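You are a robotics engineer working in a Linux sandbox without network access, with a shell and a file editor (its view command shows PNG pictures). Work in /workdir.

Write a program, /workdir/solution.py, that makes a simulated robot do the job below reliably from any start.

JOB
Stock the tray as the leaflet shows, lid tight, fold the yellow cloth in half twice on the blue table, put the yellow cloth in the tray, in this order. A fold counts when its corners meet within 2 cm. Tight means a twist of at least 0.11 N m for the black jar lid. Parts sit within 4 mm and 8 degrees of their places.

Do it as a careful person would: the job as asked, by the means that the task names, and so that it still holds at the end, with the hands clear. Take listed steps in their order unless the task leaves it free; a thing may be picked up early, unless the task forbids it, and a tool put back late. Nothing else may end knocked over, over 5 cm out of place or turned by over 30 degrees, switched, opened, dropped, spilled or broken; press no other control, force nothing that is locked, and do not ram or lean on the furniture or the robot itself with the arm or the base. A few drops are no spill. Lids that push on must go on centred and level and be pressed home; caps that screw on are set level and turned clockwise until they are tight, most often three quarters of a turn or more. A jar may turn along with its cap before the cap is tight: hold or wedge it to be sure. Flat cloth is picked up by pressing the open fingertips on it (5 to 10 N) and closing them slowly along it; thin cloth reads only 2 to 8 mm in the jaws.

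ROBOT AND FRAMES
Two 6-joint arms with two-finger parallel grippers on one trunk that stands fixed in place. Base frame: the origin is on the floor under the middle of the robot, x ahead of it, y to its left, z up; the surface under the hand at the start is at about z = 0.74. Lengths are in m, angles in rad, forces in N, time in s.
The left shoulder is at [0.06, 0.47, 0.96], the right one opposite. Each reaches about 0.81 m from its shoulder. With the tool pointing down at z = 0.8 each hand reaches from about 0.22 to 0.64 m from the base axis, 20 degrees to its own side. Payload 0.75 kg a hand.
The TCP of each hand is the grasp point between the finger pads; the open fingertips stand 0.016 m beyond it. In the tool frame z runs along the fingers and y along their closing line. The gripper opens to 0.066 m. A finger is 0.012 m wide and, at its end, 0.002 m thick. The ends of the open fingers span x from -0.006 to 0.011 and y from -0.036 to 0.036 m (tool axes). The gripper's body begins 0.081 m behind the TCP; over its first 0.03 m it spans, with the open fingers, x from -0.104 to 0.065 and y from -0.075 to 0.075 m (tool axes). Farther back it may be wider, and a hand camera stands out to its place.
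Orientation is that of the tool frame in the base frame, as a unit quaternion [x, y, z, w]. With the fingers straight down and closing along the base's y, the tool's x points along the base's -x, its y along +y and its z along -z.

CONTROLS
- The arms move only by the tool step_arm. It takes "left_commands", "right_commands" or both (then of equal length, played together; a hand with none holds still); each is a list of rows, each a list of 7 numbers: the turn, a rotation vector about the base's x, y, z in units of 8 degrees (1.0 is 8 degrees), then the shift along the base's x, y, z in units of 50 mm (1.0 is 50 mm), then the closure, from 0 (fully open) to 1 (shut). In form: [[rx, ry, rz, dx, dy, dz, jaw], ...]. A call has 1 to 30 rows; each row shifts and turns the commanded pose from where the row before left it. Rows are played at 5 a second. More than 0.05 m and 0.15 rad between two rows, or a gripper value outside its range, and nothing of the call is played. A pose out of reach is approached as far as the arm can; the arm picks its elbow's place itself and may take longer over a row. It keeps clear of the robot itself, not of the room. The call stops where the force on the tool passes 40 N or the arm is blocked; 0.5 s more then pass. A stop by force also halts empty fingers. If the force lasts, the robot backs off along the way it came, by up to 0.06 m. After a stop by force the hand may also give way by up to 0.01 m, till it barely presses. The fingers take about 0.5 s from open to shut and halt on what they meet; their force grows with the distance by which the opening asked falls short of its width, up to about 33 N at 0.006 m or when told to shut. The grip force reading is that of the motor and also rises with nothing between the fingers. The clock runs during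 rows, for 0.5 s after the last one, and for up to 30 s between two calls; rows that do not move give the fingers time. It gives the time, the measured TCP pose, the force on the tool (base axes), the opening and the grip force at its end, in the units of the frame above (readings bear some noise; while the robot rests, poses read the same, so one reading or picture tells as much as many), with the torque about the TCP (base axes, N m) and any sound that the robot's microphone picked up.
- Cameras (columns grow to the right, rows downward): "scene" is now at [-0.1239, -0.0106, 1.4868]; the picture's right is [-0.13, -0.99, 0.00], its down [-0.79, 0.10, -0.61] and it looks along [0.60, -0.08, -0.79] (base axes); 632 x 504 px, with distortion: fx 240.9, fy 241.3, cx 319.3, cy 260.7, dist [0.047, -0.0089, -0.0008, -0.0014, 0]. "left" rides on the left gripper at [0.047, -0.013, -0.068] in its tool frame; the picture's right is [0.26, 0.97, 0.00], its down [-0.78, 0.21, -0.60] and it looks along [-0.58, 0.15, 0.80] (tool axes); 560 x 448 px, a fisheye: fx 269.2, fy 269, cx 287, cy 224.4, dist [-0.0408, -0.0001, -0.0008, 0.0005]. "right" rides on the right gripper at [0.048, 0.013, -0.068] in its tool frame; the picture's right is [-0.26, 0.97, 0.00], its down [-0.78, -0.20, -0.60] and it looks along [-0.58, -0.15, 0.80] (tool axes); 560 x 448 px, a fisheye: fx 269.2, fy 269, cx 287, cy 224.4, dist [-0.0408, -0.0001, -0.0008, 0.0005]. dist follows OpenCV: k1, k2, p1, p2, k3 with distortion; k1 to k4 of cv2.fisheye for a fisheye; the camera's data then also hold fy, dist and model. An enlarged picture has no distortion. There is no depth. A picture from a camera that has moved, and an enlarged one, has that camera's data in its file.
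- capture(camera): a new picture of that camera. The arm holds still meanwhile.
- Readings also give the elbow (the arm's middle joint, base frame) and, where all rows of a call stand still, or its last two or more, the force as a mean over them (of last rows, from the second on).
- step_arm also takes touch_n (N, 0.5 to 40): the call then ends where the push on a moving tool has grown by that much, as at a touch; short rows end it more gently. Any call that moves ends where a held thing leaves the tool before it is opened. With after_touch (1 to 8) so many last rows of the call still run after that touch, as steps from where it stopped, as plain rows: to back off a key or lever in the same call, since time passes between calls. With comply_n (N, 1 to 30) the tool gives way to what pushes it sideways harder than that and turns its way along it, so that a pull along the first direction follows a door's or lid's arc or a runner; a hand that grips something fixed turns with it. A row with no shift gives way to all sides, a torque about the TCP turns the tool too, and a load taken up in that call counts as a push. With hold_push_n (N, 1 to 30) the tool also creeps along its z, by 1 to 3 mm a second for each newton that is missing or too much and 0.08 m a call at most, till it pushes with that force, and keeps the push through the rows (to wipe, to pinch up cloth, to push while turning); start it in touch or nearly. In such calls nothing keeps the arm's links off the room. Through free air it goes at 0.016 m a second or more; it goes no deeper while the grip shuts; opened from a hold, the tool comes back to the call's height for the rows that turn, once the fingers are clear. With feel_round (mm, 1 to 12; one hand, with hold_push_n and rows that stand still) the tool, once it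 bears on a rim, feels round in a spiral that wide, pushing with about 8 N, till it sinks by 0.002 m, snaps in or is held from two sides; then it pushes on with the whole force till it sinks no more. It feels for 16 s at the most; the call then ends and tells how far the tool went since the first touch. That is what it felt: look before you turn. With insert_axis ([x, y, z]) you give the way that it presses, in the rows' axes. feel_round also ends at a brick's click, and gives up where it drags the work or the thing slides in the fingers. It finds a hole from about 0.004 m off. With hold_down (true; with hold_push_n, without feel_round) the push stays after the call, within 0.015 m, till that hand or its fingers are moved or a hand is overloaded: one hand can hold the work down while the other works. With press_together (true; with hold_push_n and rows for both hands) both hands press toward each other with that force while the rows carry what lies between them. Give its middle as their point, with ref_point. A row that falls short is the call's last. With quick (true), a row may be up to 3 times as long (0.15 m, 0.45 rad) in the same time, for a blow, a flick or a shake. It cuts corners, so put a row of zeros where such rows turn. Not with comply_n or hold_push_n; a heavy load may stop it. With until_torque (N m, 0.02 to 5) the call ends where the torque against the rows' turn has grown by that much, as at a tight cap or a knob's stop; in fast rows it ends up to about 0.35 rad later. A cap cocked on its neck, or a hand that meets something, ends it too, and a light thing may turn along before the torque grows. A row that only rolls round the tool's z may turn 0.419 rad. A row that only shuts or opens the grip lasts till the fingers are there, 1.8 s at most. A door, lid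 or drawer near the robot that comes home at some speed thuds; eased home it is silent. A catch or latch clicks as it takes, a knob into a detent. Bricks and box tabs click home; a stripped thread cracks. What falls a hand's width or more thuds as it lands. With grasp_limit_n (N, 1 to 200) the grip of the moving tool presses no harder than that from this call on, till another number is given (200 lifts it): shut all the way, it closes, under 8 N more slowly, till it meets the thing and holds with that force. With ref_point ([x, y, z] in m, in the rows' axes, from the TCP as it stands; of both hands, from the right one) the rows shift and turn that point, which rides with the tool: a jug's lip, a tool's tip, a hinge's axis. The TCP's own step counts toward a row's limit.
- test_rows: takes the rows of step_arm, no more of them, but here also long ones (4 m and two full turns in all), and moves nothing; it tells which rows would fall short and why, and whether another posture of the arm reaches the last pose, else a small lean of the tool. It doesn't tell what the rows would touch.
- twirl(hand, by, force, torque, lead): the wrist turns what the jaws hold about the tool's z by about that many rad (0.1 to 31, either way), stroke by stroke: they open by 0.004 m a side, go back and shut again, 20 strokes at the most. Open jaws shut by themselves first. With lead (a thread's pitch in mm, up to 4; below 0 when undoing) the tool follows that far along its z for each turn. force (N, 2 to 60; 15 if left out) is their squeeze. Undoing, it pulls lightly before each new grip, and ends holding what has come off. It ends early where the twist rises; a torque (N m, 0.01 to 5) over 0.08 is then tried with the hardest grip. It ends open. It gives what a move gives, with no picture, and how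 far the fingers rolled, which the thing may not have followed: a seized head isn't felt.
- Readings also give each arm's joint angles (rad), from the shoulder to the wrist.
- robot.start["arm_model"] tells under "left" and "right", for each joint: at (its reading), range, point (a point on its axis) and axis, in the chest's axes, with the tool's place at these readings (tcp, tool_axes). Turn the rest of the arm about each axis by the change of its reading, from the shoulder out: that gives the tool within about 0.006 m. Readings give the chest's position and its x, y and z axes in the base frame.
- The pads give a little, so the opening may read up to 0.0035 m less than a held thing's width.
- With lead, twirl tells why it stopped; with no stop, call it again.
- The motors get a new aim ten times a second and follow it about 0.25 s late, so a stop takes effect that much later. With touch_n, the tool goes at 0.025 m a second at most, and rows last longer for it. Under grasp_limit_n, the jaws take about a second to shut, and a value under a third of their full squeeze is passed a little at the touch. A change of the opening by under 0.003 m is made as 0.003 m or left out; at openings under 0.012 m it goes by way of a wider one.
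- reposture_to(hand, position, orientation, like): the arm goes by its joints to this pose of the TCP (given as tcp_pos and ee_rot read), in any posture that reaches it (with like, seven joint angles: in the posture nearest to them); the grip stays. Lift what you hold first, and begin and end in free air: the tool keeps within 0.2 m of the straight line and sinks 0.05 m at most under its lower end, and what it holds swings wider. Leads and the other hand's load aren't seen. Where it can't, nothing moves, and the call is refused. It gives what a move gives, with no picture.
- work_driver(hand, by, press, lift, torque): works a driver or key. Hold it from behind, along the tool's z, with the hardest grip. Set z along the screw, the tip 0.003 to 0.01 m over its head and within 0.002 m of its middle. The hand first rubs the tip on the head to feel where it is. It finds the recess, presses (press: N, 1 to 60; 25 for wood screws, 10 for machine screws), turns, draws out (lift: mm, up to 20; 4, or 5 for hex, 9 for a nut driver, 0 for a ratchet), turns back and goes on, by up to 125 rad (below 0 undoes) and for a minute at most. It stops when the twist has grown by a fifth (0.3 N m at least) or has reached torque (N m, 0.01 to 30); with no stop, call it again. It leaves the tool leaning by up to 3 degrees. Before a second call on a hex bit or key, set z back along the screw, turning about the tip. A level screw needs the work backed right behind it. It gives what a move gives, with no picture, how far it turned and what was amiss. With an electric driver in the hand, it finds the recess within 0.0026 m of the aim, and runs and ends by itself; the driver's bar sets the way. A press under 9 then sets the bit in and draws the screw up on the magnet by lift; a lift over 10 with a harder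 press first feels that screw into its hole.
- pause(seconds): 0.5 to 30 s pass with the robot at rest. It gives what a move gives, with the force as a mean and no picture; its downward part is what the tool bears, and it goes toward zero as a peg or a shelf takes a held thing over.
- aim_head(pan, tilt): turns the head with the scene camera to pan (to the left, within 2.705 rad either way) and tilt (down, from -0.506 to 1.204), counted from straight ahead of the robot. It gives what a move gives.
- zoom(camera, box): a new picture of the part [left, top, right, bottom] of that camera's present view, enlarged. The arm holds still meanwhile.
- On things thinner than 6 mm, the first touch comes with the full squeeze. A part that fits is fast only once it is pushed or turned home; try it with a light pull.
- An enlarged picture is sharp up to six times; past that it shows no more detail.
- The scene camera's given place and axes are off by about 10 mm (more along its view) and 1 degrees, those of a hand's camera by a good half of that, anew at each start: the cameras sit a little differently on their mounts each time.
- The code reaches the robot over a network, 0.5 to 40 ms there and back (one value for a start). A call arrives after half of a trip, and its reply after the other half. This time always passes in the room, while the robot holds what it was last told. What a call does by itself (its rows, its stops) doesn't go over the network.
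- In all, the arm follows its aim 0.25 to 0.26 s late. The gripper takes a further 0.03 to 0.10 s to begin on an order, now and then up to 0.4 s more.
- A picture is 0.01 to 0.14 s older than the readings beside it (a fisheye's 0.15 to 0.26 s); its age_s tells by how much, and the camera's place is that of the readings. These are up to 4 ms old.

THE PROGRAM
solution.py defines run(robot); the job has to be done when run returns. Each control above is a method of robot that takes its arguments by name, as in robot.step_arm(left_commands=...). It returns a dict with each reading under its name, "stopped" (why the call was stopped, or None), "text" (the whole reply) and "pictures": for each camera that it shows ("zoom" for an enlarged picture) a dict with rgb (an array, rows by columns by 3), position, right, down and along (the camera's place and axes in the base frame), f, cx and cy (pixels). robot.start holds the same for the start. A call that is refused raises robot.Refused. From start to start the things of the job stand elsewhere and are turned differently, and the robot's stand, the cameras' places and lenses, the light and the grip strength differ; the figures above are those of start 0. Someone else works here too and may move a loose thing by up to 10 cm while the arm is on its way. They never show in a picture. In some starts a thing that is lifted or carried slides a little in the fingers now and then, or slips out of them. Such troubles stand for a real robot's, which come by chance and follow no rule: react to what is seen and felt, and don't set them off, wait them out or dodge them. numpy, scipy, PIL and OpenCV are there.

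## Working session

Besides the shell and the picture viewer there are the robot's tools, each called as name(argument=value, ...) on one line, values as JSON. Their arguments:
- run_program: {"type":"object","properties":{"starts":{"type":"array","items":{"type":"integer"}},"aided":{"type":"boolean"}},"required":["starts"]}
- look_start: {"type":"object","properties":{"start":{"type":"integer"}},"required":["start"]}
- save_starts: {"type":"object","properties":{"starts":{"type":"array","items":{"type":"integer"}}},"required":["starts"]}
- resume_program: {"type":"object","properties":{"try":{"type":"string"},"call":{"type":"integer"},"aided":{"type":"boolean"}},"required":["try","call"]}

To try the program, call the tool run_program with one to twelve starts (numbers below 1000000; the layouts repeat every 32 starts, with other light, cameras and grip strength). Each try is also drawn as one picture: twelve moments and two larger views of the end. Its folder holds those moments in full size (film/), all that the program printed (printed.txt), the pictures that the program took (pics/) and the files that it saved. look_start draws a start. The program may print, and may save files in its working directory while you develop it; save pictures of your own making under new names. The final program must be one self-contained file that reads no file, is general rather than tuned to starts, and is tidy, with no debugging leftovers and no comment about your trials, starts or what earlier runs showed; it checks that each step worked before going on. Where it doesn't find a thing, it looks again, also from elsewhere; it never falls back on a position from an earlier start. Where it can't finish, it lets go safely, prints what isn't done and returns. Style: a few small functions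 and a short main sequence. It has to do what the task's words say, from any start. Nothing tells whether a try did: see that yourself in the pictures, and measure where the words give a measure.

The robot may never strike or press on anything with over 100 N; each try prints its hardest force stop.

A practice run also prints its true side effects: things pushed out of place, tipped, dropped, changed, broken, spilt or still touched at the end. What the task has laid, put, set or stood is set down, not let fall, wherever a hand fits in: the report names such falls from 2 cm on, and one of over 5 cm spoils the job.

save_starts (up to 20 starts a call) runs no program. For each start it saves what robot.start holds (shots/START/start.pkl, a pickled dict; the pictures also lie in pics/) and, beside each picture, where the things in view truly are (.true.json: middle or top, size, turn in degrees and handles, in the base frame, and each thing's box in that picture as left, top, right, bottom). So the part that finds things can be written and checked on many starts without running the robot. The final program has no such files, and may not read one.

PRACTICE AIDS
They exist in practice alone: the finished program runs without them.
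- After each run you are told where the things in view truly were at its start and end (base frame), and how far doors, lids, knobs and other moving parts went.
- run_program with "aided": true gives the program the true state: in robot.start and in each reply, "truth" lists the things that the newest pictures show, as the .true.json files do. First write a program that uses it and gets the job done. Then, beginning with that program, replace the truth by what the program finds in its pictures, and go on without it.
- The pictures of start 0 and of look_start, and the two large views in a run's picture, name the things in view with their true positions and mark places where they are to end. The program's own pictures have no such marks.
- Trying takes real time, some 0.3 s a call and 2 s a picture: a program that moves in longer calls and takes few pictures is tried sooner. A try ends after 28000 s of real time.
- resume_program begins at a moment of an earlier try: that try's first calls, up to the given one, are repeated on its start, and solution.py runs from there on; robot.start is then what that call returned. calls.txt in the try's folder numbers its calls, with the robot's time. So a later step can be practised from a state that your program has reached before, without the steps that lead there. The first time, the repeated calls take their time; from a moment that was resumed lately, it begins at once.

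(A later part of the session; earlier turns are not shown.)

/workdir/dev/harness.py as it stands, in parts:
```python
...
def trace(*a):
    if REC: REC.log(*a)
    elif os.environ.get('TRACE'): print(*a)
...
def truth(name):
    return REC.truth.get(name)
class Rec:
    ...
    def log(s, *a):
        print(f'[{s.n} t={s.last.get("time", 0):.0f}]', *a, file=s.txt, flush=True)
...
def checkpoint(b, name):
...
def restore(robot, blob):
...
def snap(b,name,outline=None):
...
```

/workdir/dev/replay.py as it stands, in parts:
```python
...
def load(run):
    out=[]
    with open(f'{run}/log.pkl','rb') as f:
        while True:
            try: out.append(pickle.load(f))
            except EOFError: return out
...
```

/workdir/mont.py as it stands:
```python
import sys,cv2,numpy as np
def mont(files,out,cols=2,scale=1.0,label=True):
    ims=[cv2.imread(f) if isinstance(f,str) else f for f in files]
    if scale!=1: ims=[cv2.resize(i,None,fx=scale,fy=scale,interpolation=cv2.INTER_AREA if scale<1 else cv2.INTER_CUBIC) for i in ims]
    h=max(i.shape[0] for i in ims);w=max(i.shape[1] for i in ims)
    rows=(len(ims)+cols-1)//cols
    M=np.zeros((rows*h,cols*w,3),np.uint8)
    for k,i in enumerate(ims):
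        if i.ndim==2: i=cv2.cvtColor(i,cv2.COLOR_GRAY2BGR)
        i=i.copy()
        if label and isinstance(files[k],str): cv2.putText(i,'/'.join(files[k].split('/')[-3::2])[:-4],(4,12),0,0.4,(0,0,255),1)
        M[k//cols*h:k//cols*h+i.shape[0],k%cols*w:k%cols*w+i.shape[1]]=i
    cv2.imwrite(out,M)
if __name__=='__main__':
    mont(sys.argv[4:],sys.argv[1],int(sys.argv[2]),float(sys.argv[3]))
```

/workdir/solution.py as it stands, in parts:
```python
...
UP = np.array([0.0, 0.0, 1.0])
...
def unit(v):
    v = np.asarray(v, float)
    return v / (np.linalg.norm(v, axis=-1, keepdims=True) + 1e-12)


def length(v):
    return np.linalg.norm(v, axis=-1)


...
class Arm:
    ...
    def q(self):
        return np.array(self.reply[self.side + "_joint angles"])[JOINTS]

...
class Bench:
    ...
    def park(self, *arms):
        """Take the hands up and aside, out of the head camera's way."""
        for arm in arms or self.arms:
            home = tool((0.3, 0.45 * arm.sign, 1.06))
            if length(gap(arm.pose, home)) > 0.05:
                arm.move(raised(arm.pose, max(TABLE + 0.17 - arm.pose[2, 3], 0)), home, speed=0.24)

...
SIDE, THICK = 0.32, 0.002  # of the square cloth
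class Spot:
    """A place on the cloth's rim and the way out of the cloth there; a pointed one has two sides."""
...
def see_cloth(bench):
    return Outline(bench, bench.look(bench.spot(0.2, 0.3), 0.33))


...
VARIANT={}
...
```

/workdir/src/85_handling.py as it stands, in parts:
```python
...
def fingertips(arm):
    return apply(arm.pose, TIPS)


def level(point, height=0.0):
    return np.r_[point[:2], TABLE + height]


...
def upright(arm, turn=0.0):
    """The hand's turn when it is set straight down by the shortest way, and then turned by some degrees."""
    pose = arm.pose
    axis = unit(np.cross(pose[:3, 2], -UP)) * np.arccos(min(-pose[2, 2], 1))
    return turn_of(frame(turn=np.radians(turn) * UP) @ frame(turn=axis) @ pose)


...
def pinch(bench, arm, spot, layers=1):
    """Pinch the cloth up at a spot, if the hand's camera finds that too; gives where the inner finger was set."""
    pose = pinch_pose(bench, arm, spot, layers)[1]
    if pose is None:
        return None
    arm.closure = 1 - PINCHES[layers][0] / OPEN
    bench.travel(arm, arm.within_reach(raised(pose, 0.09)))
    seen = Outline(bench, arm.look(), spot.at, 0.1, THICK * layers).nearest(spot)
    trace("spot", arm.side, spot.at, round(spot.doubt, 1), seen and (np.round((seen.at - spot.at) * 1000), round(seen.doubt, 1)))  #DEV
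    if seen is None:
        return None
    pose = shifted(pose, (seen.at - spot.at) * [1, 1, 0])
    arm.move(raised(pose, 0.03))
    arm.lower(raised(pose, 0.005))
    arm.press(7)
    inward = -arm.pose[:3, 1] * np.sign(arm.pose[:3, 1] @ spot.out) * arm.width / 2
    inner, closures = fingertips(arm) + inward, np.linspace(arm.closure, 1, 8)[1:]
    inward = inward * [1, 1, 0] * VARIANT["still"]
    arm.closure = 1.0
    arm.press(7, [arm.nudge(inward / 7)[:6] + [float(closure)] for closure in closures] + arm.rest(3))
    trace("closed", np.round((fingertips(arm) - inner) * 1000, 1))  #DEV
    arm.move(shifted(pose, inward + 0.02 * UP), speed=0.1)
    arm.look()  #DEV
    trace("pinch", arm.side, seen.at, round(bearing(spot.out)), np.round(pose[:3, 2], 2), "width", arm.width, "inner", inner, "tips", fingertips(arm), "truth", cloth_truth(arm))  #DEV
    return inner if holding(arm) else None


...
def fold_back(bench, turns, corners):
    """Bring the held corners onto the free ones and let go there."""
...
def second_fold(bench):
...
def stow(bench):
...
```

View /tmp/m.png

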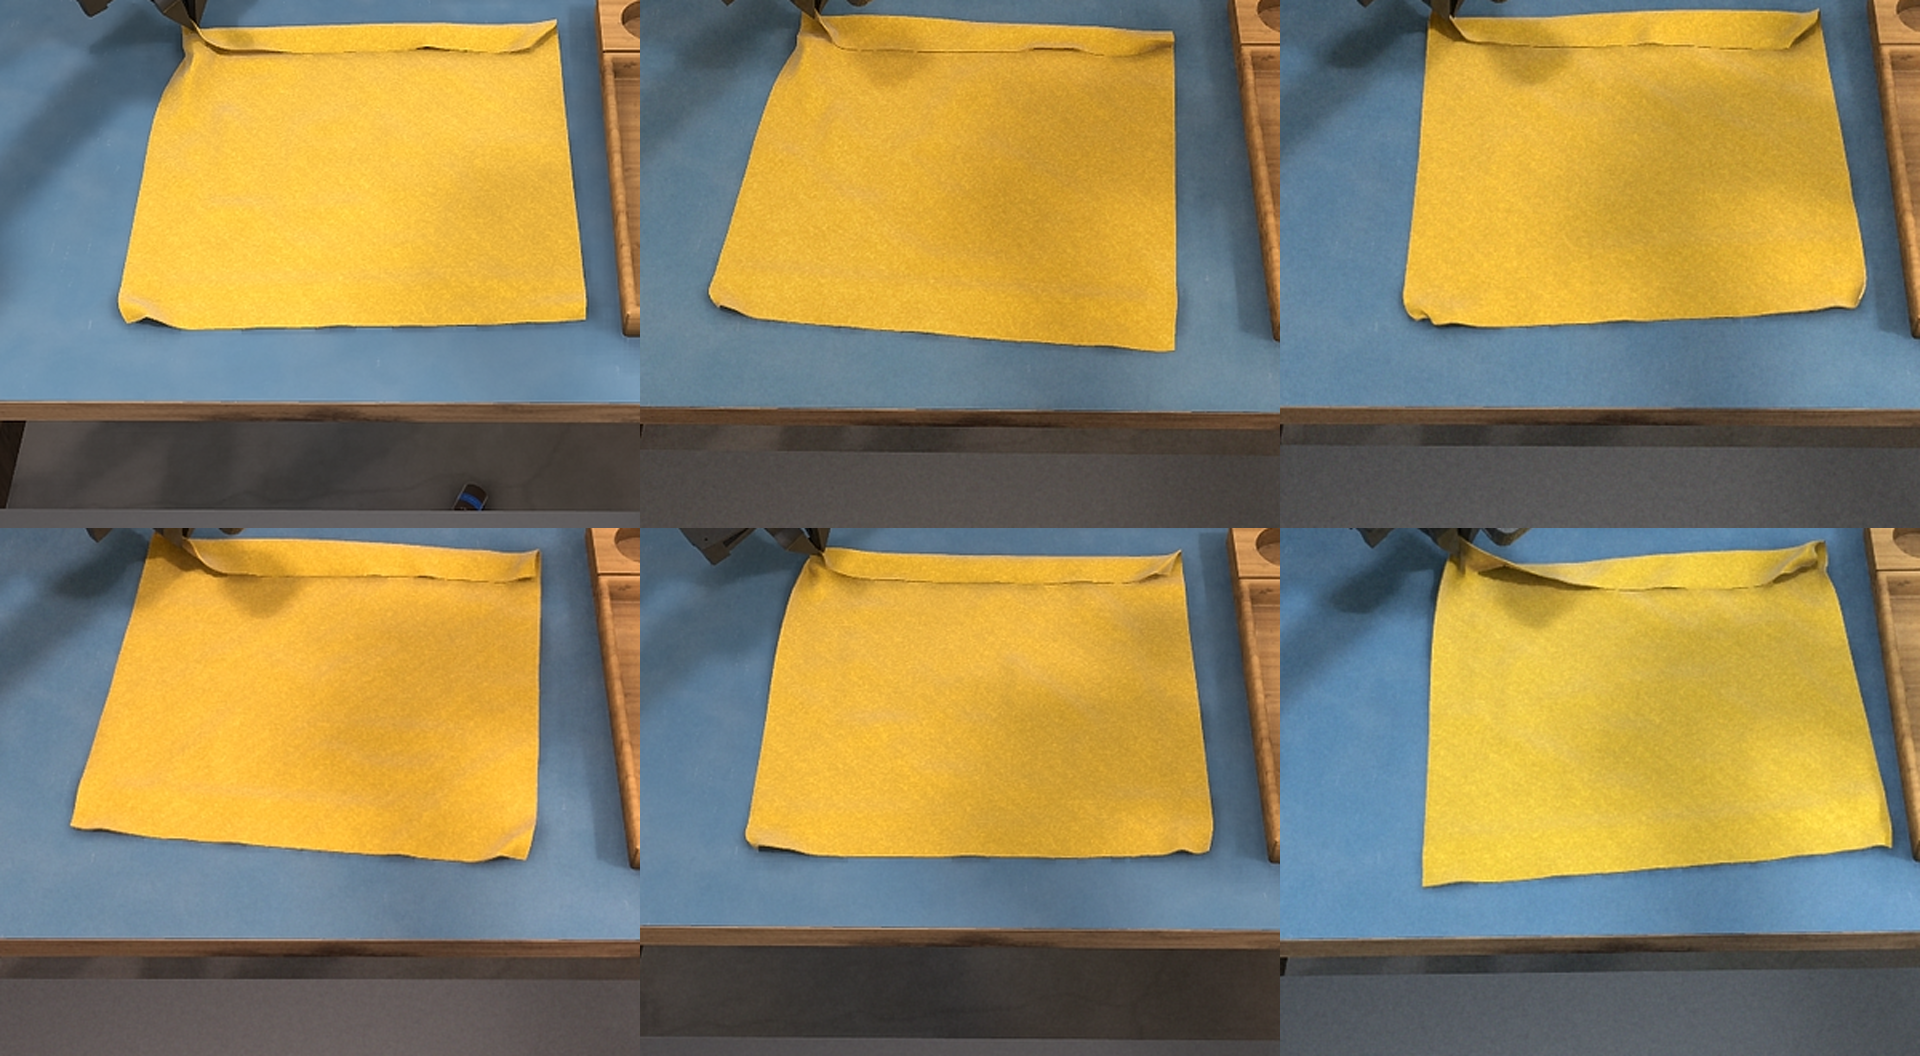

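```bash
cd /workdir; sed -n '150,158p' runs/016_start8/calls.txt | cut -c1-150; grep -E "^\[(15[0-6]) " runs/016_start8/log.txt | cut -c1-200; cat build.py; cat src/60_bench.py; cat src/40_tray.py | head -40
```

```text
150 201.0 s step_arm
151 201.0 s zoom
152 205.8 s step_arm
153 205.8 s zoom
154 205.9 s zoom
155 207.2 s step_arm
156 209.5 s step_arm
157 216.0 s step_arm
158 216.9 s step_arm
[150 t=201] move2 left [0.2665 0.2184 1.083 ] [ 0.7  3.9  2.4 -0.   0.2 -0.2] [ 5.7 -6.2  2.9] 0.002 
[150 t=201] move2 right [ 0.2636 -0.0536  1.083 ] [-0.6  1.2  1.9  0.3 -0.2  0.1] [0.9 2.7 3.3] 0.0025 
[151 t=201] snap lay ([[0.273, -0.071, 0.789], [0.291, 0.217, 0.791], [0.273, 0.221, 1.076], [0.268, -0.052, 1.069]], 0.11) [('left', array([0.266, 0.221, 1.069]), 0.002), ('right', array([ 0.264, -0.
[152 t=206] move2 left [0.6092 0.2194 0.8159] [-1.7 -1.9 -0.   0.2  0.3  0.6] [-12.6   4.7   1.9] 0.002 
[152 t=206] move2 right [ 0.6017 -0.0588  0.8133] [ 2.1 -2.7  2.1 -0.2  0.4 -0.3] [-13.   -8.6   1.8] 0.0023 
[153 t=206] snap lay ([[0.36, -0.088, 0.741], [0.355, 0.221, 0.741], [0.613, 0.214, 0.803], [0.615, -0.058, 0.802]], 0.83) [('left', array([0.608, 0.215, 0.8  ]), 0.002), ('right', array([ 0.612, -0.0
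[154 t=206] trailing [(array([ 0.3538, -0.087 ,  0.742 ]), np.float64(0.7), 1)] 1
[155 t=207] move2 left [0.6175 0.2175 0.7759] [ 0.3 -1.2 -0.2 -0.1 -0.1 -0.2] [-14.4   6.4   4. ] 0.002 
[155 t=207] move2 right [ 0.6138 -0.0615  0.7854] [-0.7  1.5  0.6  0.  -0.1  0.3] [-13.1  -9.9   3.3] 0.0023 
[156 t=210] move2 right [ 0.6131 -0.06    0.886 ] [-0.1 -0.8 -7.2 -0.3  0.2 -0.1] [ 3.1  2.9 -5.4] 0.0355 
"""joins src/*.py; `python3 build.py` gives the final program, `python3 build.py exp/x.py` a practice program"""
import sys,glob,re
text=''.join(open(f).read() for f in sorted(glob.glob('/workdir/src/*.py')))
if len(sys.argv)>1:
    text+='\n\n'+open('/workdir/dev/harness.py').read()+'\n\n'+open(sys.argv[1]).read()
    if len(sys.argv)>2:
        import base64
        text+='\nSTATE=%r\n'%base64.b64encode(open(sys.argv[2],'rb').read()).decode()
    open('/workdir/solution.py','w').write(text)
    open('/workdir/dev/sol.py','w').write(text)
else:
    text=''.join(l for l in text.splitlines(True) if not l.rstrip().endswith('#DEV')).rstrip()+'\n'
    open('/workdir/solution.py','w').write(text)
compile(text,'solution.py','exec')
# ---------------------------------------------------------------- the bench: calibration and map

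LEAFLET_UP = np.array([0.55, 0, 1])  # the slope of the leaflet's face


def looking(wrist, target, heading):
    """Tool pose with the wrist at a given place and the hand camera turned to the target."""
    pose = tool(wrist, heading)
    for _ in range(3):
        have, want = pose[:3, :3] @ unit((-0.35, 0, 0.94)), unit(target - apply(pose, (0.047, 0, 0.132)))
        pose = nudged(pose, np.r_[0, 0, 0, np.cross(have, want)])
    return pose @ frame((0, 0, 0.2))


class Bench:
    """The robot at its table: both arms, the head camera and the tray, in one calibrated frame."""

    # wrist places and headings from which each hand camera looks at the tray to calibrate its arm
    SIGHTS = {"right": [((0.23, -0.40, 1.12), 10), ((0.23, -0.16, 1.04), 10), ((0.23, -0.16, 1.04), 90),
                        ((0.50, -0.18, 1.06), 90), ((0.50, -0.18, 1.11), -60), ((0.51, -0.40, 1.06), -30)],
              "left": [((0.30, 0.20, 1.14), 10), ((0.21, -0.05, 1.06), 10), ((0.21, -0.06, 1.02), -95),
                       ((0.39, 0.02, 1.06), -125), ((0.46, 0.10, 1.06), 10), ((0.48, 0.20, 1.06), -40)]}

    def __init__(self, robot):
        self.robot = robot
        self.left, self.right = self.arms = Arm(robot, "left"), Arm(robot, "right")
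        self.head, self.correction, self.tray = None, np.eye(4), None
        self.bounds, self.desk, self.leaflet, self.heap = None, None, None, np.zeros((0, 3))
        self.parts = make_parts()
        self.loose = list(self.parts)

    def park(self, *arms):
        """Take the hands up and aside, out of the head camera's way."""
        for arm in arms or self.arms:
            home = tool((0.3, 0.45 * arm.sign, 1.06))
            if length(gap(arm.pose, home)) > 0.05:
                arm.move(raised(arm.pose, max(TABLE + 0.17 - arm.pose[2, 3], 0)), home, speed=0.24)

    def look(self, centre=None, radius=0.1):
        """A head picture: the whole view, or enlarged to a ball of this radius."""
        if centre is None:
            self.head = self.robot.capture(camera="scene")["pictures"]["scene"]
            return View(self.head, self.correction)
        whole = View(self.head, self.correction)
        size = np.array(whole.rgb.shape[1::-1])
        depth = (centre - whole.eye) @ whole.pose[:3, 2]
        half = size * np.clip(self.head["f"] * radius / depth / size[1], 1 / 14, 0.49)
        middle = np.clip(whole.project(centre), half, size - half)
        box = [int(round(v)) for v in np.r_[middle - half, middle + half]]
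        return View(self.robot.zoom(camera="scene", box=box)["pictures"]["zoom"], self.correction)

    def find_tray(self):
        """Find the tray, and by it the true pose of the head camera over the table."""
        for pan, tilt in ((0.0, 0.88), (-0.35, 0.8), (0.35, 0.95)):
            self.robot.aim_head(pan=pan, tilt=tilt)
            self.tray = Tray(rough_tray(self.look()))
            view = self.look(self.tray.pose[:3, 3], 0.19)
            x, share = fit_shape([view], self.tray, lambda x: [view.pose @ inv(nudged(view.pose, x)) @ self.tray.pose],
                                 [0.03] * 6, reaches=(24, 12, 8, 5, 3, 2))
            trace("head", np.round(x * ([1e3] * 3 + [57] * 3), 1), share)  #DEV
            if share[0] > 0.5:
                self.correction = nudged(view.pose, x) @ inv(view.pose)
                return
        raise Trouble("the tray was not found")

    def track_tray(self):
        """Follow the tray if it has been moved; gives the picture of it."""
        for attempt in range(2):
            start = rough_tray(self.look()) if attempt else self.tray.pose
            view = self.look(start[:3, 3], 0.19)
            x, share = fit_shape([view], self.tray, lambda x: [nudged(start, np.r_[x[:2], 0, 0, 0, x[2]])],
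                                 [0.02, 0.02, 0.05], reaches=(12, 8, 5, 3, 2))
            move = nudged(start, np.r_[x[:2], 0, 0, 0, x[2]]) @ inv(self.tray.pose)
            trace("tray", share, np.round(x * 1000, 1))  #DEV
            if share[0] > 0.45:
                if length(apply(move, self.tray.hole("stick")) - self.tray.hole("stick")) > 0.002:
                    for thing in [self.tray] + [part for part in self.parts if part not in self.loose]:
                        thing.pose = move @ thing.pose
                break
        return view

    def calibrate(self):
        """Fit the arms' errors and the tray's place to hand pictures of the tray."""
        views, first = [], self.tray.pose
        for arm in self.arms:
            for wrist, heading in self.SIGHTS[arm.side]:
                arm.move(looking(wrist, apply(first, (0.03, 0, 0.02)), heading), speed=0.24)
                views.append((arm, arm.look()))
            self.park(arm)
        self.fit(views)

    def fit(self, views):
        first = self.tray.pose

        def parts(x):
            return {self.left: x[:18], self.right: x[18:36]}, nudged(first, np.r_[x[36:38], 0, 0, 0, x[38]])

        def place(x):
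            errors, tray = parts(x)
            return [inv(arm.camera_correction(view.q, errors[arm])) @ tray for arm, view in views]

        x, shares = fit_shape([view for _, view in views], self.tray, place, np.r_[ARM_SPREAD, ARM_SPREAD, 0.02, 0.02, 0.03],
                              reaches=(45, 30, 20, 12, 8, 5, 3, 2))
        errors, self.tray.pose = parts(x)
        self.left.error, self.right.error = errors[self.left], errors[self.right]
        self.correction = self.tray.pose @ inv(first) @ self.correction
        trace("calibrated", np.round(shares, 2), self.tray.pose[:3, 3], np.degrees(turn_of(self.tray.pose)))  #DEV
        for arm in self.arms: trace(arm.side, np.round(np.degrees(arm.error[:6]), 2), np.round(arm.error[6:] * 1000, 1))  #DEV
        if np.median(shares.reshape(2, -1), 1).min() < 0.55:
            raise Trouble("the hand cameras could not make out the tray")

    def map_table(self):
        """Find the blue table's bounds and the face of the leaflet that stands on it."""
        view, grid = self.look(), plane_grid((0.1, -0.8), (1.1, 0.8), 0.005, TABLE)
        pixels = view.project(grid)
        blue = (sample(view.likeness("table"), pixels) > 0.3) & view.contains(pixels)
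        blue = grid[largest(blue) > 0]
        self.bounds = ConvexHull(blue[:, :2]).equations
        along = frame(turn=np.radians(wrapped(4 * cv2.minAreaRect(np.float32(blue[:, :2]))[2]) / 4) * UP)
        self.desk = along @ frame((np.percentile(apply(inv(along), blue)[:, 0], 0.5), 0, TABLE))
        trace("desk", self.desk[:3, 3], np.degrees(turn_of(self.desk)[2]))  #DEV
        view = self.look(apply(self.tray.pose, (0.2, 0.2, 0.05)), 0.25)
        places = plane_grid(*apply(self.tray.pose, [(0.1, 0, 0), (0.3, 0.5, 0)])[:, :2], 0.005, TABLE).reshape(-1, 3)
        white, along = view.likeness("white"), np.linspace(0.01, 0.1, 8)[:, None]
        face = np.r_[along * (0, -2, 0) + 0.006 * LEAFLET_UP, along * LEAFLET_UP + (0, -0.006, 0)]
        beside = np.r_[along * (0, -2, 0) - (0.008, 0, 0), along * LEAFLET_UP + (0, 0.008, 0)]
        best = (-np.inf, None)
        for turn in (frame(turn=np.radians(yaw) * UP) for yaw in range(-12, 13, 2)):
            on, off = (sample(white, view.project(places[:, None] + apply(turn, p))).mean(1) for p in (face, beside))
            best = max(best, ((on - off).max(), shifted(turn, places[(on - off).argmax()])), key=lambda b: b[0])
        trace("leaflet", best[0], best[1][:3, 3], np.degrees(turn_of(best[1])[2]))  #DEV
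        self.leaflet = apply(best[1], [(0, -y, 0) + z * LEAFLET_UP for y in np.linspace(0, 0.42, 29)
                                       for z in np.linspace(0, 0.265, 20)])

    def on_table(self, points, margin=0.0):
        return (np.asarray(points)[..., :2] @ self.bounds[:, :2].T + self.bounds[:, 2]).max(-1) < -margin

    def spot(self, x, y, z=0.0):
        """The place x behind the table's near edge, y to the left of the tray and z over the table."""
        return apply(self.desk, (x, y + apply(inv(self.desk), self.tray.surface(0.02))[:, 1].max(), z))

    def table_places(self, step, margin=0.0):
        """Places on the table that the tray and the leaflet leave free."""
        places = plane_grid((0.15, -0.6), (0.85, 0.7), step, TABLE).reshape(-1, 3)
        places = places[self.on_table(places, margin) & ~self.tray.covers(places, margin)]
        return places[cKDTree(self.leaflet[:, :2]).query(places[:, :2])[0] > 0.012 + margin]

    def overlook(self):
        """Pictures of the table and the tray, the head's first, each with the places to search in it."""
        self.park()
        tray_view = self.track_tray()
        on_table, on_tray = self.table_places(0.004, 0.004), self.tray.surface(0.004)
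        yield self.look(apply(self.tray.pose, (0.05, 0.33, 0.02)), 0.36), on_table
        yield tray_view, on_tray[on_tray[:, 2] < TABLE + 0.01]
        yield tray_view, on_tray[on_tray[:, 2] > TABLE + 0.01]
        for arm, y in ((self.left, 0.4), (self.right, 0.15), (self.left, 0.2)):
            target = apply(self.tray.pose, (0, y, 0))
            self.travel(arm, looking(target + 0.38 * UP + 0.12 * unit(arm.shoulder - target), target,
                                     bearing(target - arm.shoulder)))
            view = arm.look()
            self.park(arm)
            yield view, on_table

    def survey(self, wanted):
        """Map the cloth and the loose parts anew, looking from elsewhere too until the wanted part is found."""
        for i, (view, places) in enumerate(self.overlook()):
            if i == 0:
                grid = plane_grid((0.15, -0.6), (0.85, 0.7), 0.01, TABLE + 0.01)
                cloth = (sample(view.likeness("cloth"), view.project(grid)) > 0.3) & self.on_table(grid)
                depth = cv2.distanceTransform(largest(cloth & ~self.tray.covers(grid, 0.03)), cv2.DIST_L2, 3)
                self.heap = (grid + np.minimum(0.012 * depth, 0.055)[..., None] * UP)[depth > 0]
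            for part in self.loose if i == 0 else [wanted]:
                pose = part.search(view, places)
                part.pose = part.pose if pose is None and part is not wanted else pose
            if wanted.pose is not None:
                return
        raise Trouble(f"the {wanted.name} was not found")

    def obstacles(self, but=None):
        parts = [apply(part.pose, part.surface()[0]) for part in self.parts if part is not but and part.pose is not None]
        return np.concatenate([self.tray.surface(), self.leaflet, self.heap, *parts])

    def travel(self, arm, goal, load=None):
        """Go to the goal over whatever is in the way. `load` is a carried part and its pose in the tool."""
        things = self.obstacles(load and load[0])
        tree = cKDTree(things)
        carried = apply(load[1], load[0].surface(0.01)[0]) if load else np.zeros((1, 3))
        start, level = arm.pose, max(arm.pose[2, 3], goal[2, 3])
        for lift in np.arange(0, 0.25, 0.02):
            ends = [arm.within_reach(raised(pose, level + lift - pose[2, 3])) for pose in (start, goal)]
            way = arm.swing(*ends)
            if all(clearance(pose, arm.width, things) > 0.015 and tree.query(apply(pose, carried))[0].min() > 0.018
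                   and pose[2, 3] > level - 0.02 for pose in way):
                break
        return arm.move(*way, goal, speed=0.24)


def clearance(pose, width, things):
    """How far the hand is from these points, and its body from the table."""
    return min(hand_distance(apply(inv(pose), things), width).min(), apply(pose, BODY)[:, 2].min() - TABLE - 0.008)


# ---------------------------------------------------------------- the tray

class Tray:
    """The tray's shape: origin under its middle, the rack of holes towards +x."""

    HALF, HEIGHT, RACK = np.array([0.154, 0.12]), 0.03, 0.086
    WELL, FLOOR = np.array([-0.034, 0.0]), 0.006  # middle and height of the open compartment's floor
    HOLES = {"jar": (0.080, 0.023), "spray": (0.010, 0.016), "roll-on": (-0.043, 0.0108), "stick": (-0.092, 0.0089)}

    def __init__(self, pose):
        self.pose = pose

    def hole(self, name):
        return apply(self.pose, (0.12, self.HOLES[name][0], self.HEIGHT))

    def edges(self, eye, reach):
        """Points, tangents, wood-side normals and pixel bias of the outline and, for a close fit, the rims."""
        parts, (x, y), rack = [], self.HALF, self.RACK

        def line(start, end, z, bias=0.0):
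            points = np.linspace((*start, z), (*end, z), int(length(np.subtract(end, start)) / 0.006))[1:-1]
            inward = np.cross(UP, unit(points[-1] - points[0]))
            return points, np.tile(inward, (len(points), 1)), np.full(len(points), bias)

        corners = [(rack, -y), (x, -y), (x, y), (rack, y), (-x, y), (-x, -y), (rack, -y)]
        for i, ends in enumerate(zip(corners, corners[1:])):
            points, inward, bias = line(*ends, self.HEIGHT)
            ahead = (eye - points[0]) @ inward[0]
            if ahead < -0.01:
                parts.append((points * [1, 1, 0], 0 * inward + UP, bias))
            if i < 3 and (ahead > 0 or reach < 9):
                parts.append((points, inward, bias))
            elif ahead > 0.01:  # a wall with a rounded top
                outward = unit(np.cross(np.cross(inward[0], UP), eye - points[0]))
                parts.append((points + 0.003 * (inward - UP + outward * np.sign(outward[2])), inward, bias))
        if reach < 9:
            parts.append(line((rack - 3e-4, y), (rack - 3e-4, -y), self.HEIGHT, 1.2))
            for centre, radius in self.HOLES.values():
                out = np.array([towards(a) for a in np.linspace(0, 360, int(radius * 1500), endpoint=False)])
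                parts.append(((0.12, centre, self.HEIGHT) + radius * out, out, np.full(len(out), -0.3)))
```

```bash
cd /workdir; python3 - <<'E'
s=open('build.py').read()
old=s[s.index("    if len(sys.argv)>2:"):s.index("    open('/workdir/solution.py','w').write(text)\n    open('/workdir/dev")]
new='''    if len(sys.argv)>2:
        import base64,pickle
        states=[]
        for a in sys.argv[2:]:
            folder,calls=a.split(':'); calls=[int(c) for c in calls.split(',')]
            for call in calls:
                st=[f for f in sorted(glob.glob(f'/workdir/runs/{folder}/*.state')) if int(f.split('/')[-1][:4])<=call][-1]
                f=open(f'/workdir/runs/{folder}/log.pkl','rb'); closure={}
                while True:
                    try: n,name,kw,q=pickle.load(f)
                    except EOFError: break
                    if n>call: break
                    for side in('left','right'):
                        if side+'_commands' in kw: closure[side]=kw[side+'_commands'][-1][6]
                    if 'time' in q: t=q['time']
                states.append((t,call,closure,base64.b64encode(open(st,'rb').read()).decode()))
        text+='\\nSTATES=%r\\n'%states
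'''
open('build.py','w').write(s.replace(old,new))
h=open('dev/harness.py').read()
h+='''def resumed(robot):
    t,call,closure,blob=min(STATES,key=lambda s:abs(s[0]-robot.start['time']))
    robot=Rec(robot); robot.n=call; b=restore(robot,blob)
    for a in b.arms: a.reply=robot.start; a.closure=closure.get(a.side,a.closure)
    return b
'''
open('dev/harness.py','w').write(h)
s=open('src/85_handling.py').read()
s=s.replace('''    inward = inward * [1, 1, 0] * VARIANT["still"]''','''    inward = inward * [1, 1, 0]''')
open('src/85_handling.py','w').write(s)
E
cat > exp/fold1.py <<'E'
def ends(b):
    o=see_cloth(b); hands=[level(fingertips(a)) for a in b.arms]
    side=unit(hands[0]-hands[1]); back=unit(np.cross(UP,side))
    for _ in range(2):
        cs=[o.points[(o.points@(back+s*side)).argmax()] for s in (1,-1)]
        side=unit(cs[0]-cs[1]); back=np.cross(UP,side)
    mid=(cs[0]+cs[1])/2; mid=mid+back*np.percentile((o.points[length(o.points-mid)<0.1]-mid)@back,50)
    trace('ends',cs,mid)
    return [Spot(mid+s*side*SIDE/2,unit(back+s*side)) for s in (1,-1)]
def run(robot):
    b=resumed(robot); t0=time.time()
    try:
        fold_back(b,{a:upright(a) for a in b.arms},ends(b)); checkpoint(b,'fold1'); trace(truth('yellow cloth'))
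        second_fold(b); checkpoint(b,'fold2'); stow(b); b.park(); snap(b,'end'); trace(truth('yellow cloth'))
    except Trouble as e: print(e)
    print(t0,time.time())
E
sed -n '174,176p' runs/016_start0/calls.txt; sed -n '171,173p' runs/016_start1/calls.txt; python3 build.py exp/fold1.py 016_start8:152 016_start0:175 016_start1:172
```

```text
174 255.1 s zoom
175 259.9 s step_arm
176 259.9 s zoom
171 239.5 s zoom
172 244.4 s step_arm
173 244.4 s zoom
```

resume_program(try="016_start8", call=152, aided=true)

```text
start 8: the program ran to its end; ended at 271 s after 45 calls; force stops 0; side effects: trial jar on the floor; trial lid on the floor; trial stick on the floor; trial spray on the floor; trial roller broken; picture: runs/017_start8/film.png
truly, at the start (base frame, m): white tester jar middle [0.502, 0.214, 0.766], turned 130.0 degrees; tester spray middle [0.611, 0.081, 0.779], turned 102.0 degrees; orange roll-on middle [0.343, 0.042, 0.775], turned -9.0 degrees; massage stick middle [0.431, 0.026, 0.749], turned -119.0 degrees; black jar lid middle [0.538, 0.003, 0.747], turned -108.0 degrees; yellow cloth middle [0.587, 0.379, 0.758], its own corners [[0.549, 0.308, 0.741], [0.5, 0.455, 0.741], [0.642, 0.381, 0.771], [0.644, 0.257, 0.741]], 30% lying open; blue table top [0.596, 0.068, 0.74], turned 90.0 degrees; tray top [0.466, -0.232, 0.746], turned -90.0 degrees; wooden tray middle [0.5, -0.232, 0.755], turned -90.0 degrees
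truly, at the end (base frame, m): white tester jar middle [0.295, 0.158, 0.022], turned 107.0 degrees; tester spray middle [0.554, -0.007, 0.015], turned 63.0 degrees; orange roll-on middle [-8.401, 3.497, -59.965], turned -9.0 degrees; yellow cloth middle [0.447, -0.216, 0.756], its own corners [[0.419, -0.281, 0.747], [0.393, -0.278, 0.773], [0.401, -0.299, 0.75], [0.408, -0.265, 0.755]], 23% lying open; blue table top [0.596, 0.068, 0.74], turned 90.0 degrees; tray top [0.466, -0.232, 0.746], turned -90.0 degrees; spray carton middle [0.396, -0.51, 0.756], turned -6.0 degrees; soap middle [0.511, -0.51, 0.75], turned -6.0 degrees; gift box right front ear middle [0.376, -0.676, 0.741], turned to -0.0 degrees (shut 90.0, open 0.0); gift box inner wall middle [0.496, -0.623, 0.741], turned to -0.0 degrees (shut 90.0, open 0.0); gift box wall top middle [0.496, -0.65, 0.741], turned to -0.0 degrees (shut 90.0, open 0.0); balm tin middle [0.601, -0.515, 0.749], turned -90.0 degrees; gift box front wall middle [0.496, -0.677, 0.741], turned to -0.0 degrees (shut 90.0, open 0.0); wooden tray middle [0.5, -0.232, 0.755], turned -90.0 degrees
truly, parts that move: gift box right front ear turns from 90 (shut) to 0 (open) degrees: -0 at the start, -0 to -0 on the way, -0 at the end; gift box inner wall turns from 90 (shut) to 0 (open) degrees: -0 at the start, -0 to -0 on the way, -0 at the end; gift box wall top turns from 90 (shut) to 0 (open) degrees: -0 at the start, -0 to -0 on the way, -0 at the end; gift box front wall turns from 90 (shut) to 0 (open) degrees: -0 at the start, -0 to -0 on the way, -0 at the end
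1798315655.8378458 1798315974.3747957
```

resume_program(try="016_start0", call=175, aided=true)

```text
start 0: the program ran to its end; ended at 329 s after 46 calls; force stops 0; side effects: trial jar on the floor; trial lid on the floor; trial stick on the floor; trial spray on the floor; trial roller broken; picture: runs/018_start0/film.png
truly, at the start (base frame, m): white tester jar middle [0.428, 0.024, 0.766], turned -115.0 degrees; tester spray middle [0.358, 0.119, 0.779], turned 15.0 degrees; orange roll-on middle [0.615, 0.052, 0.775], turned -66.0 degrees; massage stick middle [0.475, -0.083, 0.749], turned -88.0 degrees; black jar lid middle [0.501, 0.01, 0.747], turned -99.0 degrees; yellow cloth middle [0.541, 0.269, 0.758], its own corners [[0.503, 0.198, 0.741], [0.442, 0.336, 0.742], [0.588, 0.251, 0.767], [0.619, 0.146, 0.741]], 29% lying open; blue table top [0.546, 0.018, 0.74], turned 90.0 degrees; tray top [0.416, -0.282, 0.746], turned -90.0 degrees; wooden tray middle [0.45, -0.282, 0.755], turned -90.0 degrees; red coupling middle [0.516, 0.572, 0.748], turned 90.0 degrees
truly, at the end (base frame, m): orange roll-on middle [-8.434, 3.433, -59.974], turned -99.0 degrees; yellow cloth middle [0.412, -0.27, 0.755], its own corners [[0.345, -0.366, 0.747], [0.372, -0.276, 0.761], [0.35, -0.348, 0.754], [0.339, -0.326, 0.749]], 24% lying open; blue table top [0.546, 0.018, 0.74], turned 90.0 degrees; tray top [0.416, -0.282, 0.746], turned -90.0 degrees; spray carton middle [0.346, -0.56, 0.756], turned -6.0 degrees; soap middle [0.461, -0.56, 0.75], turned -6.0 degrees; wooden tray middle [0.45, -0.282, 0.755], turned -90.0 degrees; red coupling middle [0.516, 0.572, 0.748], turned 90.0 degrees; balm tin middle [0.551, -0.565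, 0.749], turned -90.0 degrees; gift box inner wall middle [0.446, -0.673, 0.741], turned to -0.0 degrees (shut 90.0, open 0.0); blue coupling middle [0.461, 0.672, 0.748], turned 90.0 degrees; gift box right front ear middle [0.325, -0.726, 0.741], turned to -0.0 degrees (shut 90.0, open 0.0); gift box wall top middle [0.446, -0.7, 0.741], turned to -0.0 degrees (shut 90.0, open 0.0); gift box front wall middle [0.446, -0.728, 0.741], turned to -0.0 degrees (shut 90.0, open 0.0)
truly, parts that move: gift box inner wall turns from 90 (shut) to 0 (open) degrees: -0 at the start, -0 to -0 on the way, -0 at the end; gift box right front ear turns from 90 (shut) to 0 (open) degrees: -0 at the start, -0 to -0 on the way, -0 at the end; gift box wall top turns from 90 (shut) to 0 (open) degrees: -0 at the start, -0 to -0 on the way, -0 at the end; gift box front wall turns from 90 (shut) to 0 (open) degrees: -0 at the start, -0 to -0 on the way, -0 at the end
1798316668.1770942 1798316858.4402473
```

```bash
ls /workdir/runs | tail -3
```

```text
016_start8
017_start8
018_start0
```

```bash
cd /workdir; for r in 017_start8 018_start0; do grep -v "\] move\|\] press" runs/$r/log.txt | cut -c1-330; done; python3 mont.py /tmp/m.png 3 1.0 runs/017_start8/*_snap.png runs/018_start0/*_snap.png
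```

```text
[153 t=206] ends [array([0.349, 0.224, 0.742]), array([ 0.355, -0.086,  0.742])] [0.3468 0.0689 0.742 ]
[155 t=210] snap fold1 held ([[0.36, -0.087, 0.741], [0.355, 0.221, 0.741], [0.375, 0.205, 0.754], [0.376, -0.063, 0.75]], 0.5) [('left', array([0.37 , 0.205, 0.749]), 0.002), ('right', array([ 0.372, -0.064,  0.749]), 0.0023)] None
[156 t=212] {'name': 'yellow cloth', 'centre': [0.429, 0.072, 0.742], 'corners': [[0.354, 0.223, 0.741], [0.358, -0.088, 0.741], [0.51, -0.087, 0.746], [0.506, 0.233, 0.742]], 'top_z': 0.757, 'own_corners': [[0.358, -0.088, 0.741], [0.354, 0.223, 0.741], [0.357, 0.222, 0.75], [0.371, -0.067, 0.744]], 'lies_open': 0.51}
[160 t=221] snap fold1 ([[0.358, -0.088, 0.741], [0.354, 0.223, 0.741], [0.357, 0.222, 0.75], [0.371, -0.067, 0.744]], 0.51) [('left', array([0.298, 0.451, 1.043]), 0.0349), ('right', array([ 0.297, -0.447,  1.046]), 0.0355)] 0.495
[160 t=221] box [0.4255 0.074  0.742 ] 1.5911387205123901 [0.1612 0.3225] 0.4951171875
[163 t=226] spot left [0.416  0.2351 0.742 ] 0.0 (array([ 0., -3.,  2.]), 0.0)
[170 t=234] closed [ 6.9  4.6 -1.2]
[173 t=236] pinch left [0.416  0.2321 0.744 ] 92 [ 0.   -0.04 -1.  ] width 0.0029 inner [0.4189 0.1895 0.7416] tips [0.4103 0.1875 0.7561] truth ([[0.357, -0.081, 0.741], [0.368, 0.209, 0.748], [0.361, 0.214, 0.758], [0.37, -0.061, 0.744]], 0.46)
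[175 t=240] snap fold2 held ([[0.357, -0.082, 0.741], [0.365, -0.03, 0.748], [0.358, -0.027, 0.757], [0.372, -0.06, 0.743]], 0.26) [('left', array([ 0.419, -0.039,  0.754]), 0.0029), ('right', array([ 0.297, -0.447,  1.046]), 0.0355)] None
[179 t=245] snap fold2 ([[0.357, -0.082, 0.741], [0.368, -0.056, 0.764], [0.359, -0.077, 0.763], [0.373, -0.06, 0.742]], 0.26) [('left', array([0.298, 0.448, 1.049]), 0.0347), ('right', array([ 0.297, -0.447,  1.046]), 0.0355)] 0.252
[179 t=245] box [ 0.4295 -0.0035  0.742 ] 0.0 [0.169 0.163] 0.2521337890625
[182 t=250] spot right [ 0.4095 -0.085   0.742 ] 0.0 (array([0., 4., 6.]), 0.0)
[188 t=258] closed [ 2.6 -0.5 -3.6]
[191 t=259] pinch right [ 0.4095 -0.081   0.748 ] -90 [ 0.14 -0.01 -0.99] width 0.0052 inner [ 0.4283 -0.0318  0.7481] tips [ 0.4241 -0.034   0.7538] truth ([[0.397, -0.057, 0.741], [0.377, -0.024, 0.78], [0.4, -0.057, 0.746], [0.395, -0.027, 0.744]], 0.23)
[193 t=263] snap hang ([[0.431, -0.168, 0.887], [0.401, -0.167, 0.952], [0.426, -0.185, 0.907], [0.412, -0.159, 0.914]], 0.1) [('left', array([0.298, 0.448, 1.049]), 0.0347), ('right', array([ 0.443, -0.162,  0.926]), 0.0052)] None
[197 t=271] snap end ([[0.419, -0.281, 0.747], [0.393, -0.278, 0.773], [0.401, -0.299, 0.75], [0.408, -0.265, 0.755]], 0.23) [('left', array([0.298, 0.448, 1.049]), 0.0347), ('right', array([ 0.298, -0.449,  1.046]), 0.0353)] None
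[197 t=271] {'name': 'yellow cloth', 'centre': [0.447, -0.216, 0.756], 'corners': [[0.371, -0.14, 0.751], [0.401, -0.299, 0.75], [0.526, -0.287, 0.758], [0.522, -0.143, 0.747]], 'top_z': 0.781, 'own_corners': [[0.419, -0.281, 0.747], [0.393, -0.278, 0.773], [0.401, -0.299, 0.75], [0.408, -0.265, 0.755]], 'lies_open': 0.23}
[176 t=260] ends [array([0.324, 0.219, 0.742]), array([ 0.286, -0.095,  0.742])] [0.2976 0.0629 0.742 ]
[178 t=264] snap fold1 held ([[0.289, -0.096, 0.741], [0.315, 0.21, 0.741], [0.34, 0.197, 0.761], [0.308, -0.076, 0.747]], 0.51) [('left', array([0.342, 0.195, 0.745]), 0.0017), ('right', array([ 0.306, -0.072,  0.747]), 0.0026)] None
[179 t=267] {'name': 'yellow cloth', 'centre': [0.38, 0.059, 0.743], 'corners': [[0.289, -0.096, 0.741], [0.441, -0.107, 0.748], [0.471, 0.211, 0.751], [0.321, 0.218, 0.747]], 'top_z': 0.756, 'own_corners': [[0.289, -0.096, 0.741], [0.315, 0.211, 0.741], [0.33, 0.215, 0.756], [0.299, -0.076, 0.743]], 'lies_open': 0.52}
[184 t=279] snap fold1 ([[0.289, -0.096, 0.741], [0.315, 0.211, 0.741], [0.33, 0.215, 0.756], [0.299, -0.076, 0.743]], 0.52) [('left', array([0.296, 0.448, 1.046]), 0.0347), ('right', array([ 0.297, -0.451,  1.044]), 0.0346)] 0.525
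[184 t=279] box [0.3819 0.0581 0.742 ] -4.085609436035156 [0.1736 0.3262] 0.5252978515625
[187 t=283] spot left [0.3886 0.2211 0.742 ] 0.0 (array([ 0., -6.,  2.]), 0.0)
[194 t=291] closed [ 5.   4.7 -0.5]
[197 t=293] pinch left [0.3886 0.2151 0.744 ] 86 [-0.   -0.04 -1.  ] width 0.0029 inner [0.3867 0.1742 0.7415] tips [0.3814 0.1697 0.7595] truth ([[0.289, -0.088, 0.741], [0.327, 0.206, 0.744], [0.331, 0.2, 0.781], [0.299, -0.071, 0.743]], 0.47)
[199 t=297] snap fold2 held ([[0.289, -0.088, 0.741], [0.328, -0.002, 0.746], [0.312, -0.036, 0.775], [0.297, -0.073, 0.742]], 0.26) [('left', array([ 0.366, -0.055,  0.754]), 0.0029), ('right', array([ 0.297, -0.451,  1.044]), 0.0346)] None
[203 t=303] snap fold2 ([[0.289, -0.088, 0.741], [0.332, -0.009, 0.752], [0.304, -0.089, 0.748], [0.297, -0.073, 0.742]], 0.26) [('left', array([0.295, 0.449, 1.048]), 0.0348), ('right', array([ 0.297, -0.451,  1.044]), 0.0346)] 0.262
[203 t=303] box [ 0.3768 -0.0161  0.742 ] -4.332305908203125 [0.174  0.1644] 0.26176757812499996
[206 t=308] spot right [ 0.3506 -0.0965  0.742 ] 0.0 (array([0., 1., 6.]), 0.0)
[212 t=315] closed [ 5.7 -3.5 -3.2]
[215 t=317] pinch right [ 0.3506 -0.0955  0.748 ] -94 [ 0.01  0.1  -1.  ] width 0.0047 inner [ 0.3547 -0.0417  0.746 ] tips [ 0.3521 -0.0399  0.7571] truth ([[0.313, -0.078, 0.751], [0.334, -0.004, 0.746], [0.316, -0.062, 0.782], [0.309, -0.063, 0.753]], 0.22)
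[217 t=321] snap hang ([[0.395, -0.259, 0.92], [0.379, -0.201, 0.89], [0.358, -0.24, 0.951], [0.365, -0.249, 0.917]], 0.12) [('left', array([0.295, 0.449, 1.048]), 0.0348), ('right', array([ 0.393, -0.217,  0.925]), 0.0047)] None
[221 t=329] snap end ([[0.345, -0.366, 0.747], [0.372, -0.276, 0.761], [0.35, -0.348, 0.754], [0.339, -0.326, 0.749]], 0.24) [('left', array([0.295, 0.449, 1.048]), 0.0348), ('right', array([ 0.296, -0.447,  1.043]), 0.0347)] None
[221 t=329] {'name': 'yellow cloth', 'centre': [0.412, -0.27, 0.755], 'corners': [[0.33, -0.203, 0.768], [0.345, -0.366, 0.747], [0.447, -0.351, 0.76], [0.496, -0.203, 0.75]], 'top_z': 0.777, 'own_corners': [[0.345, -0.366, 0.747], [0.372, -0.276, 0.761], [0.35, -0.348, 0.754], [0.339, -0.326, 0.749]], 'lies_open': 0.24}
```

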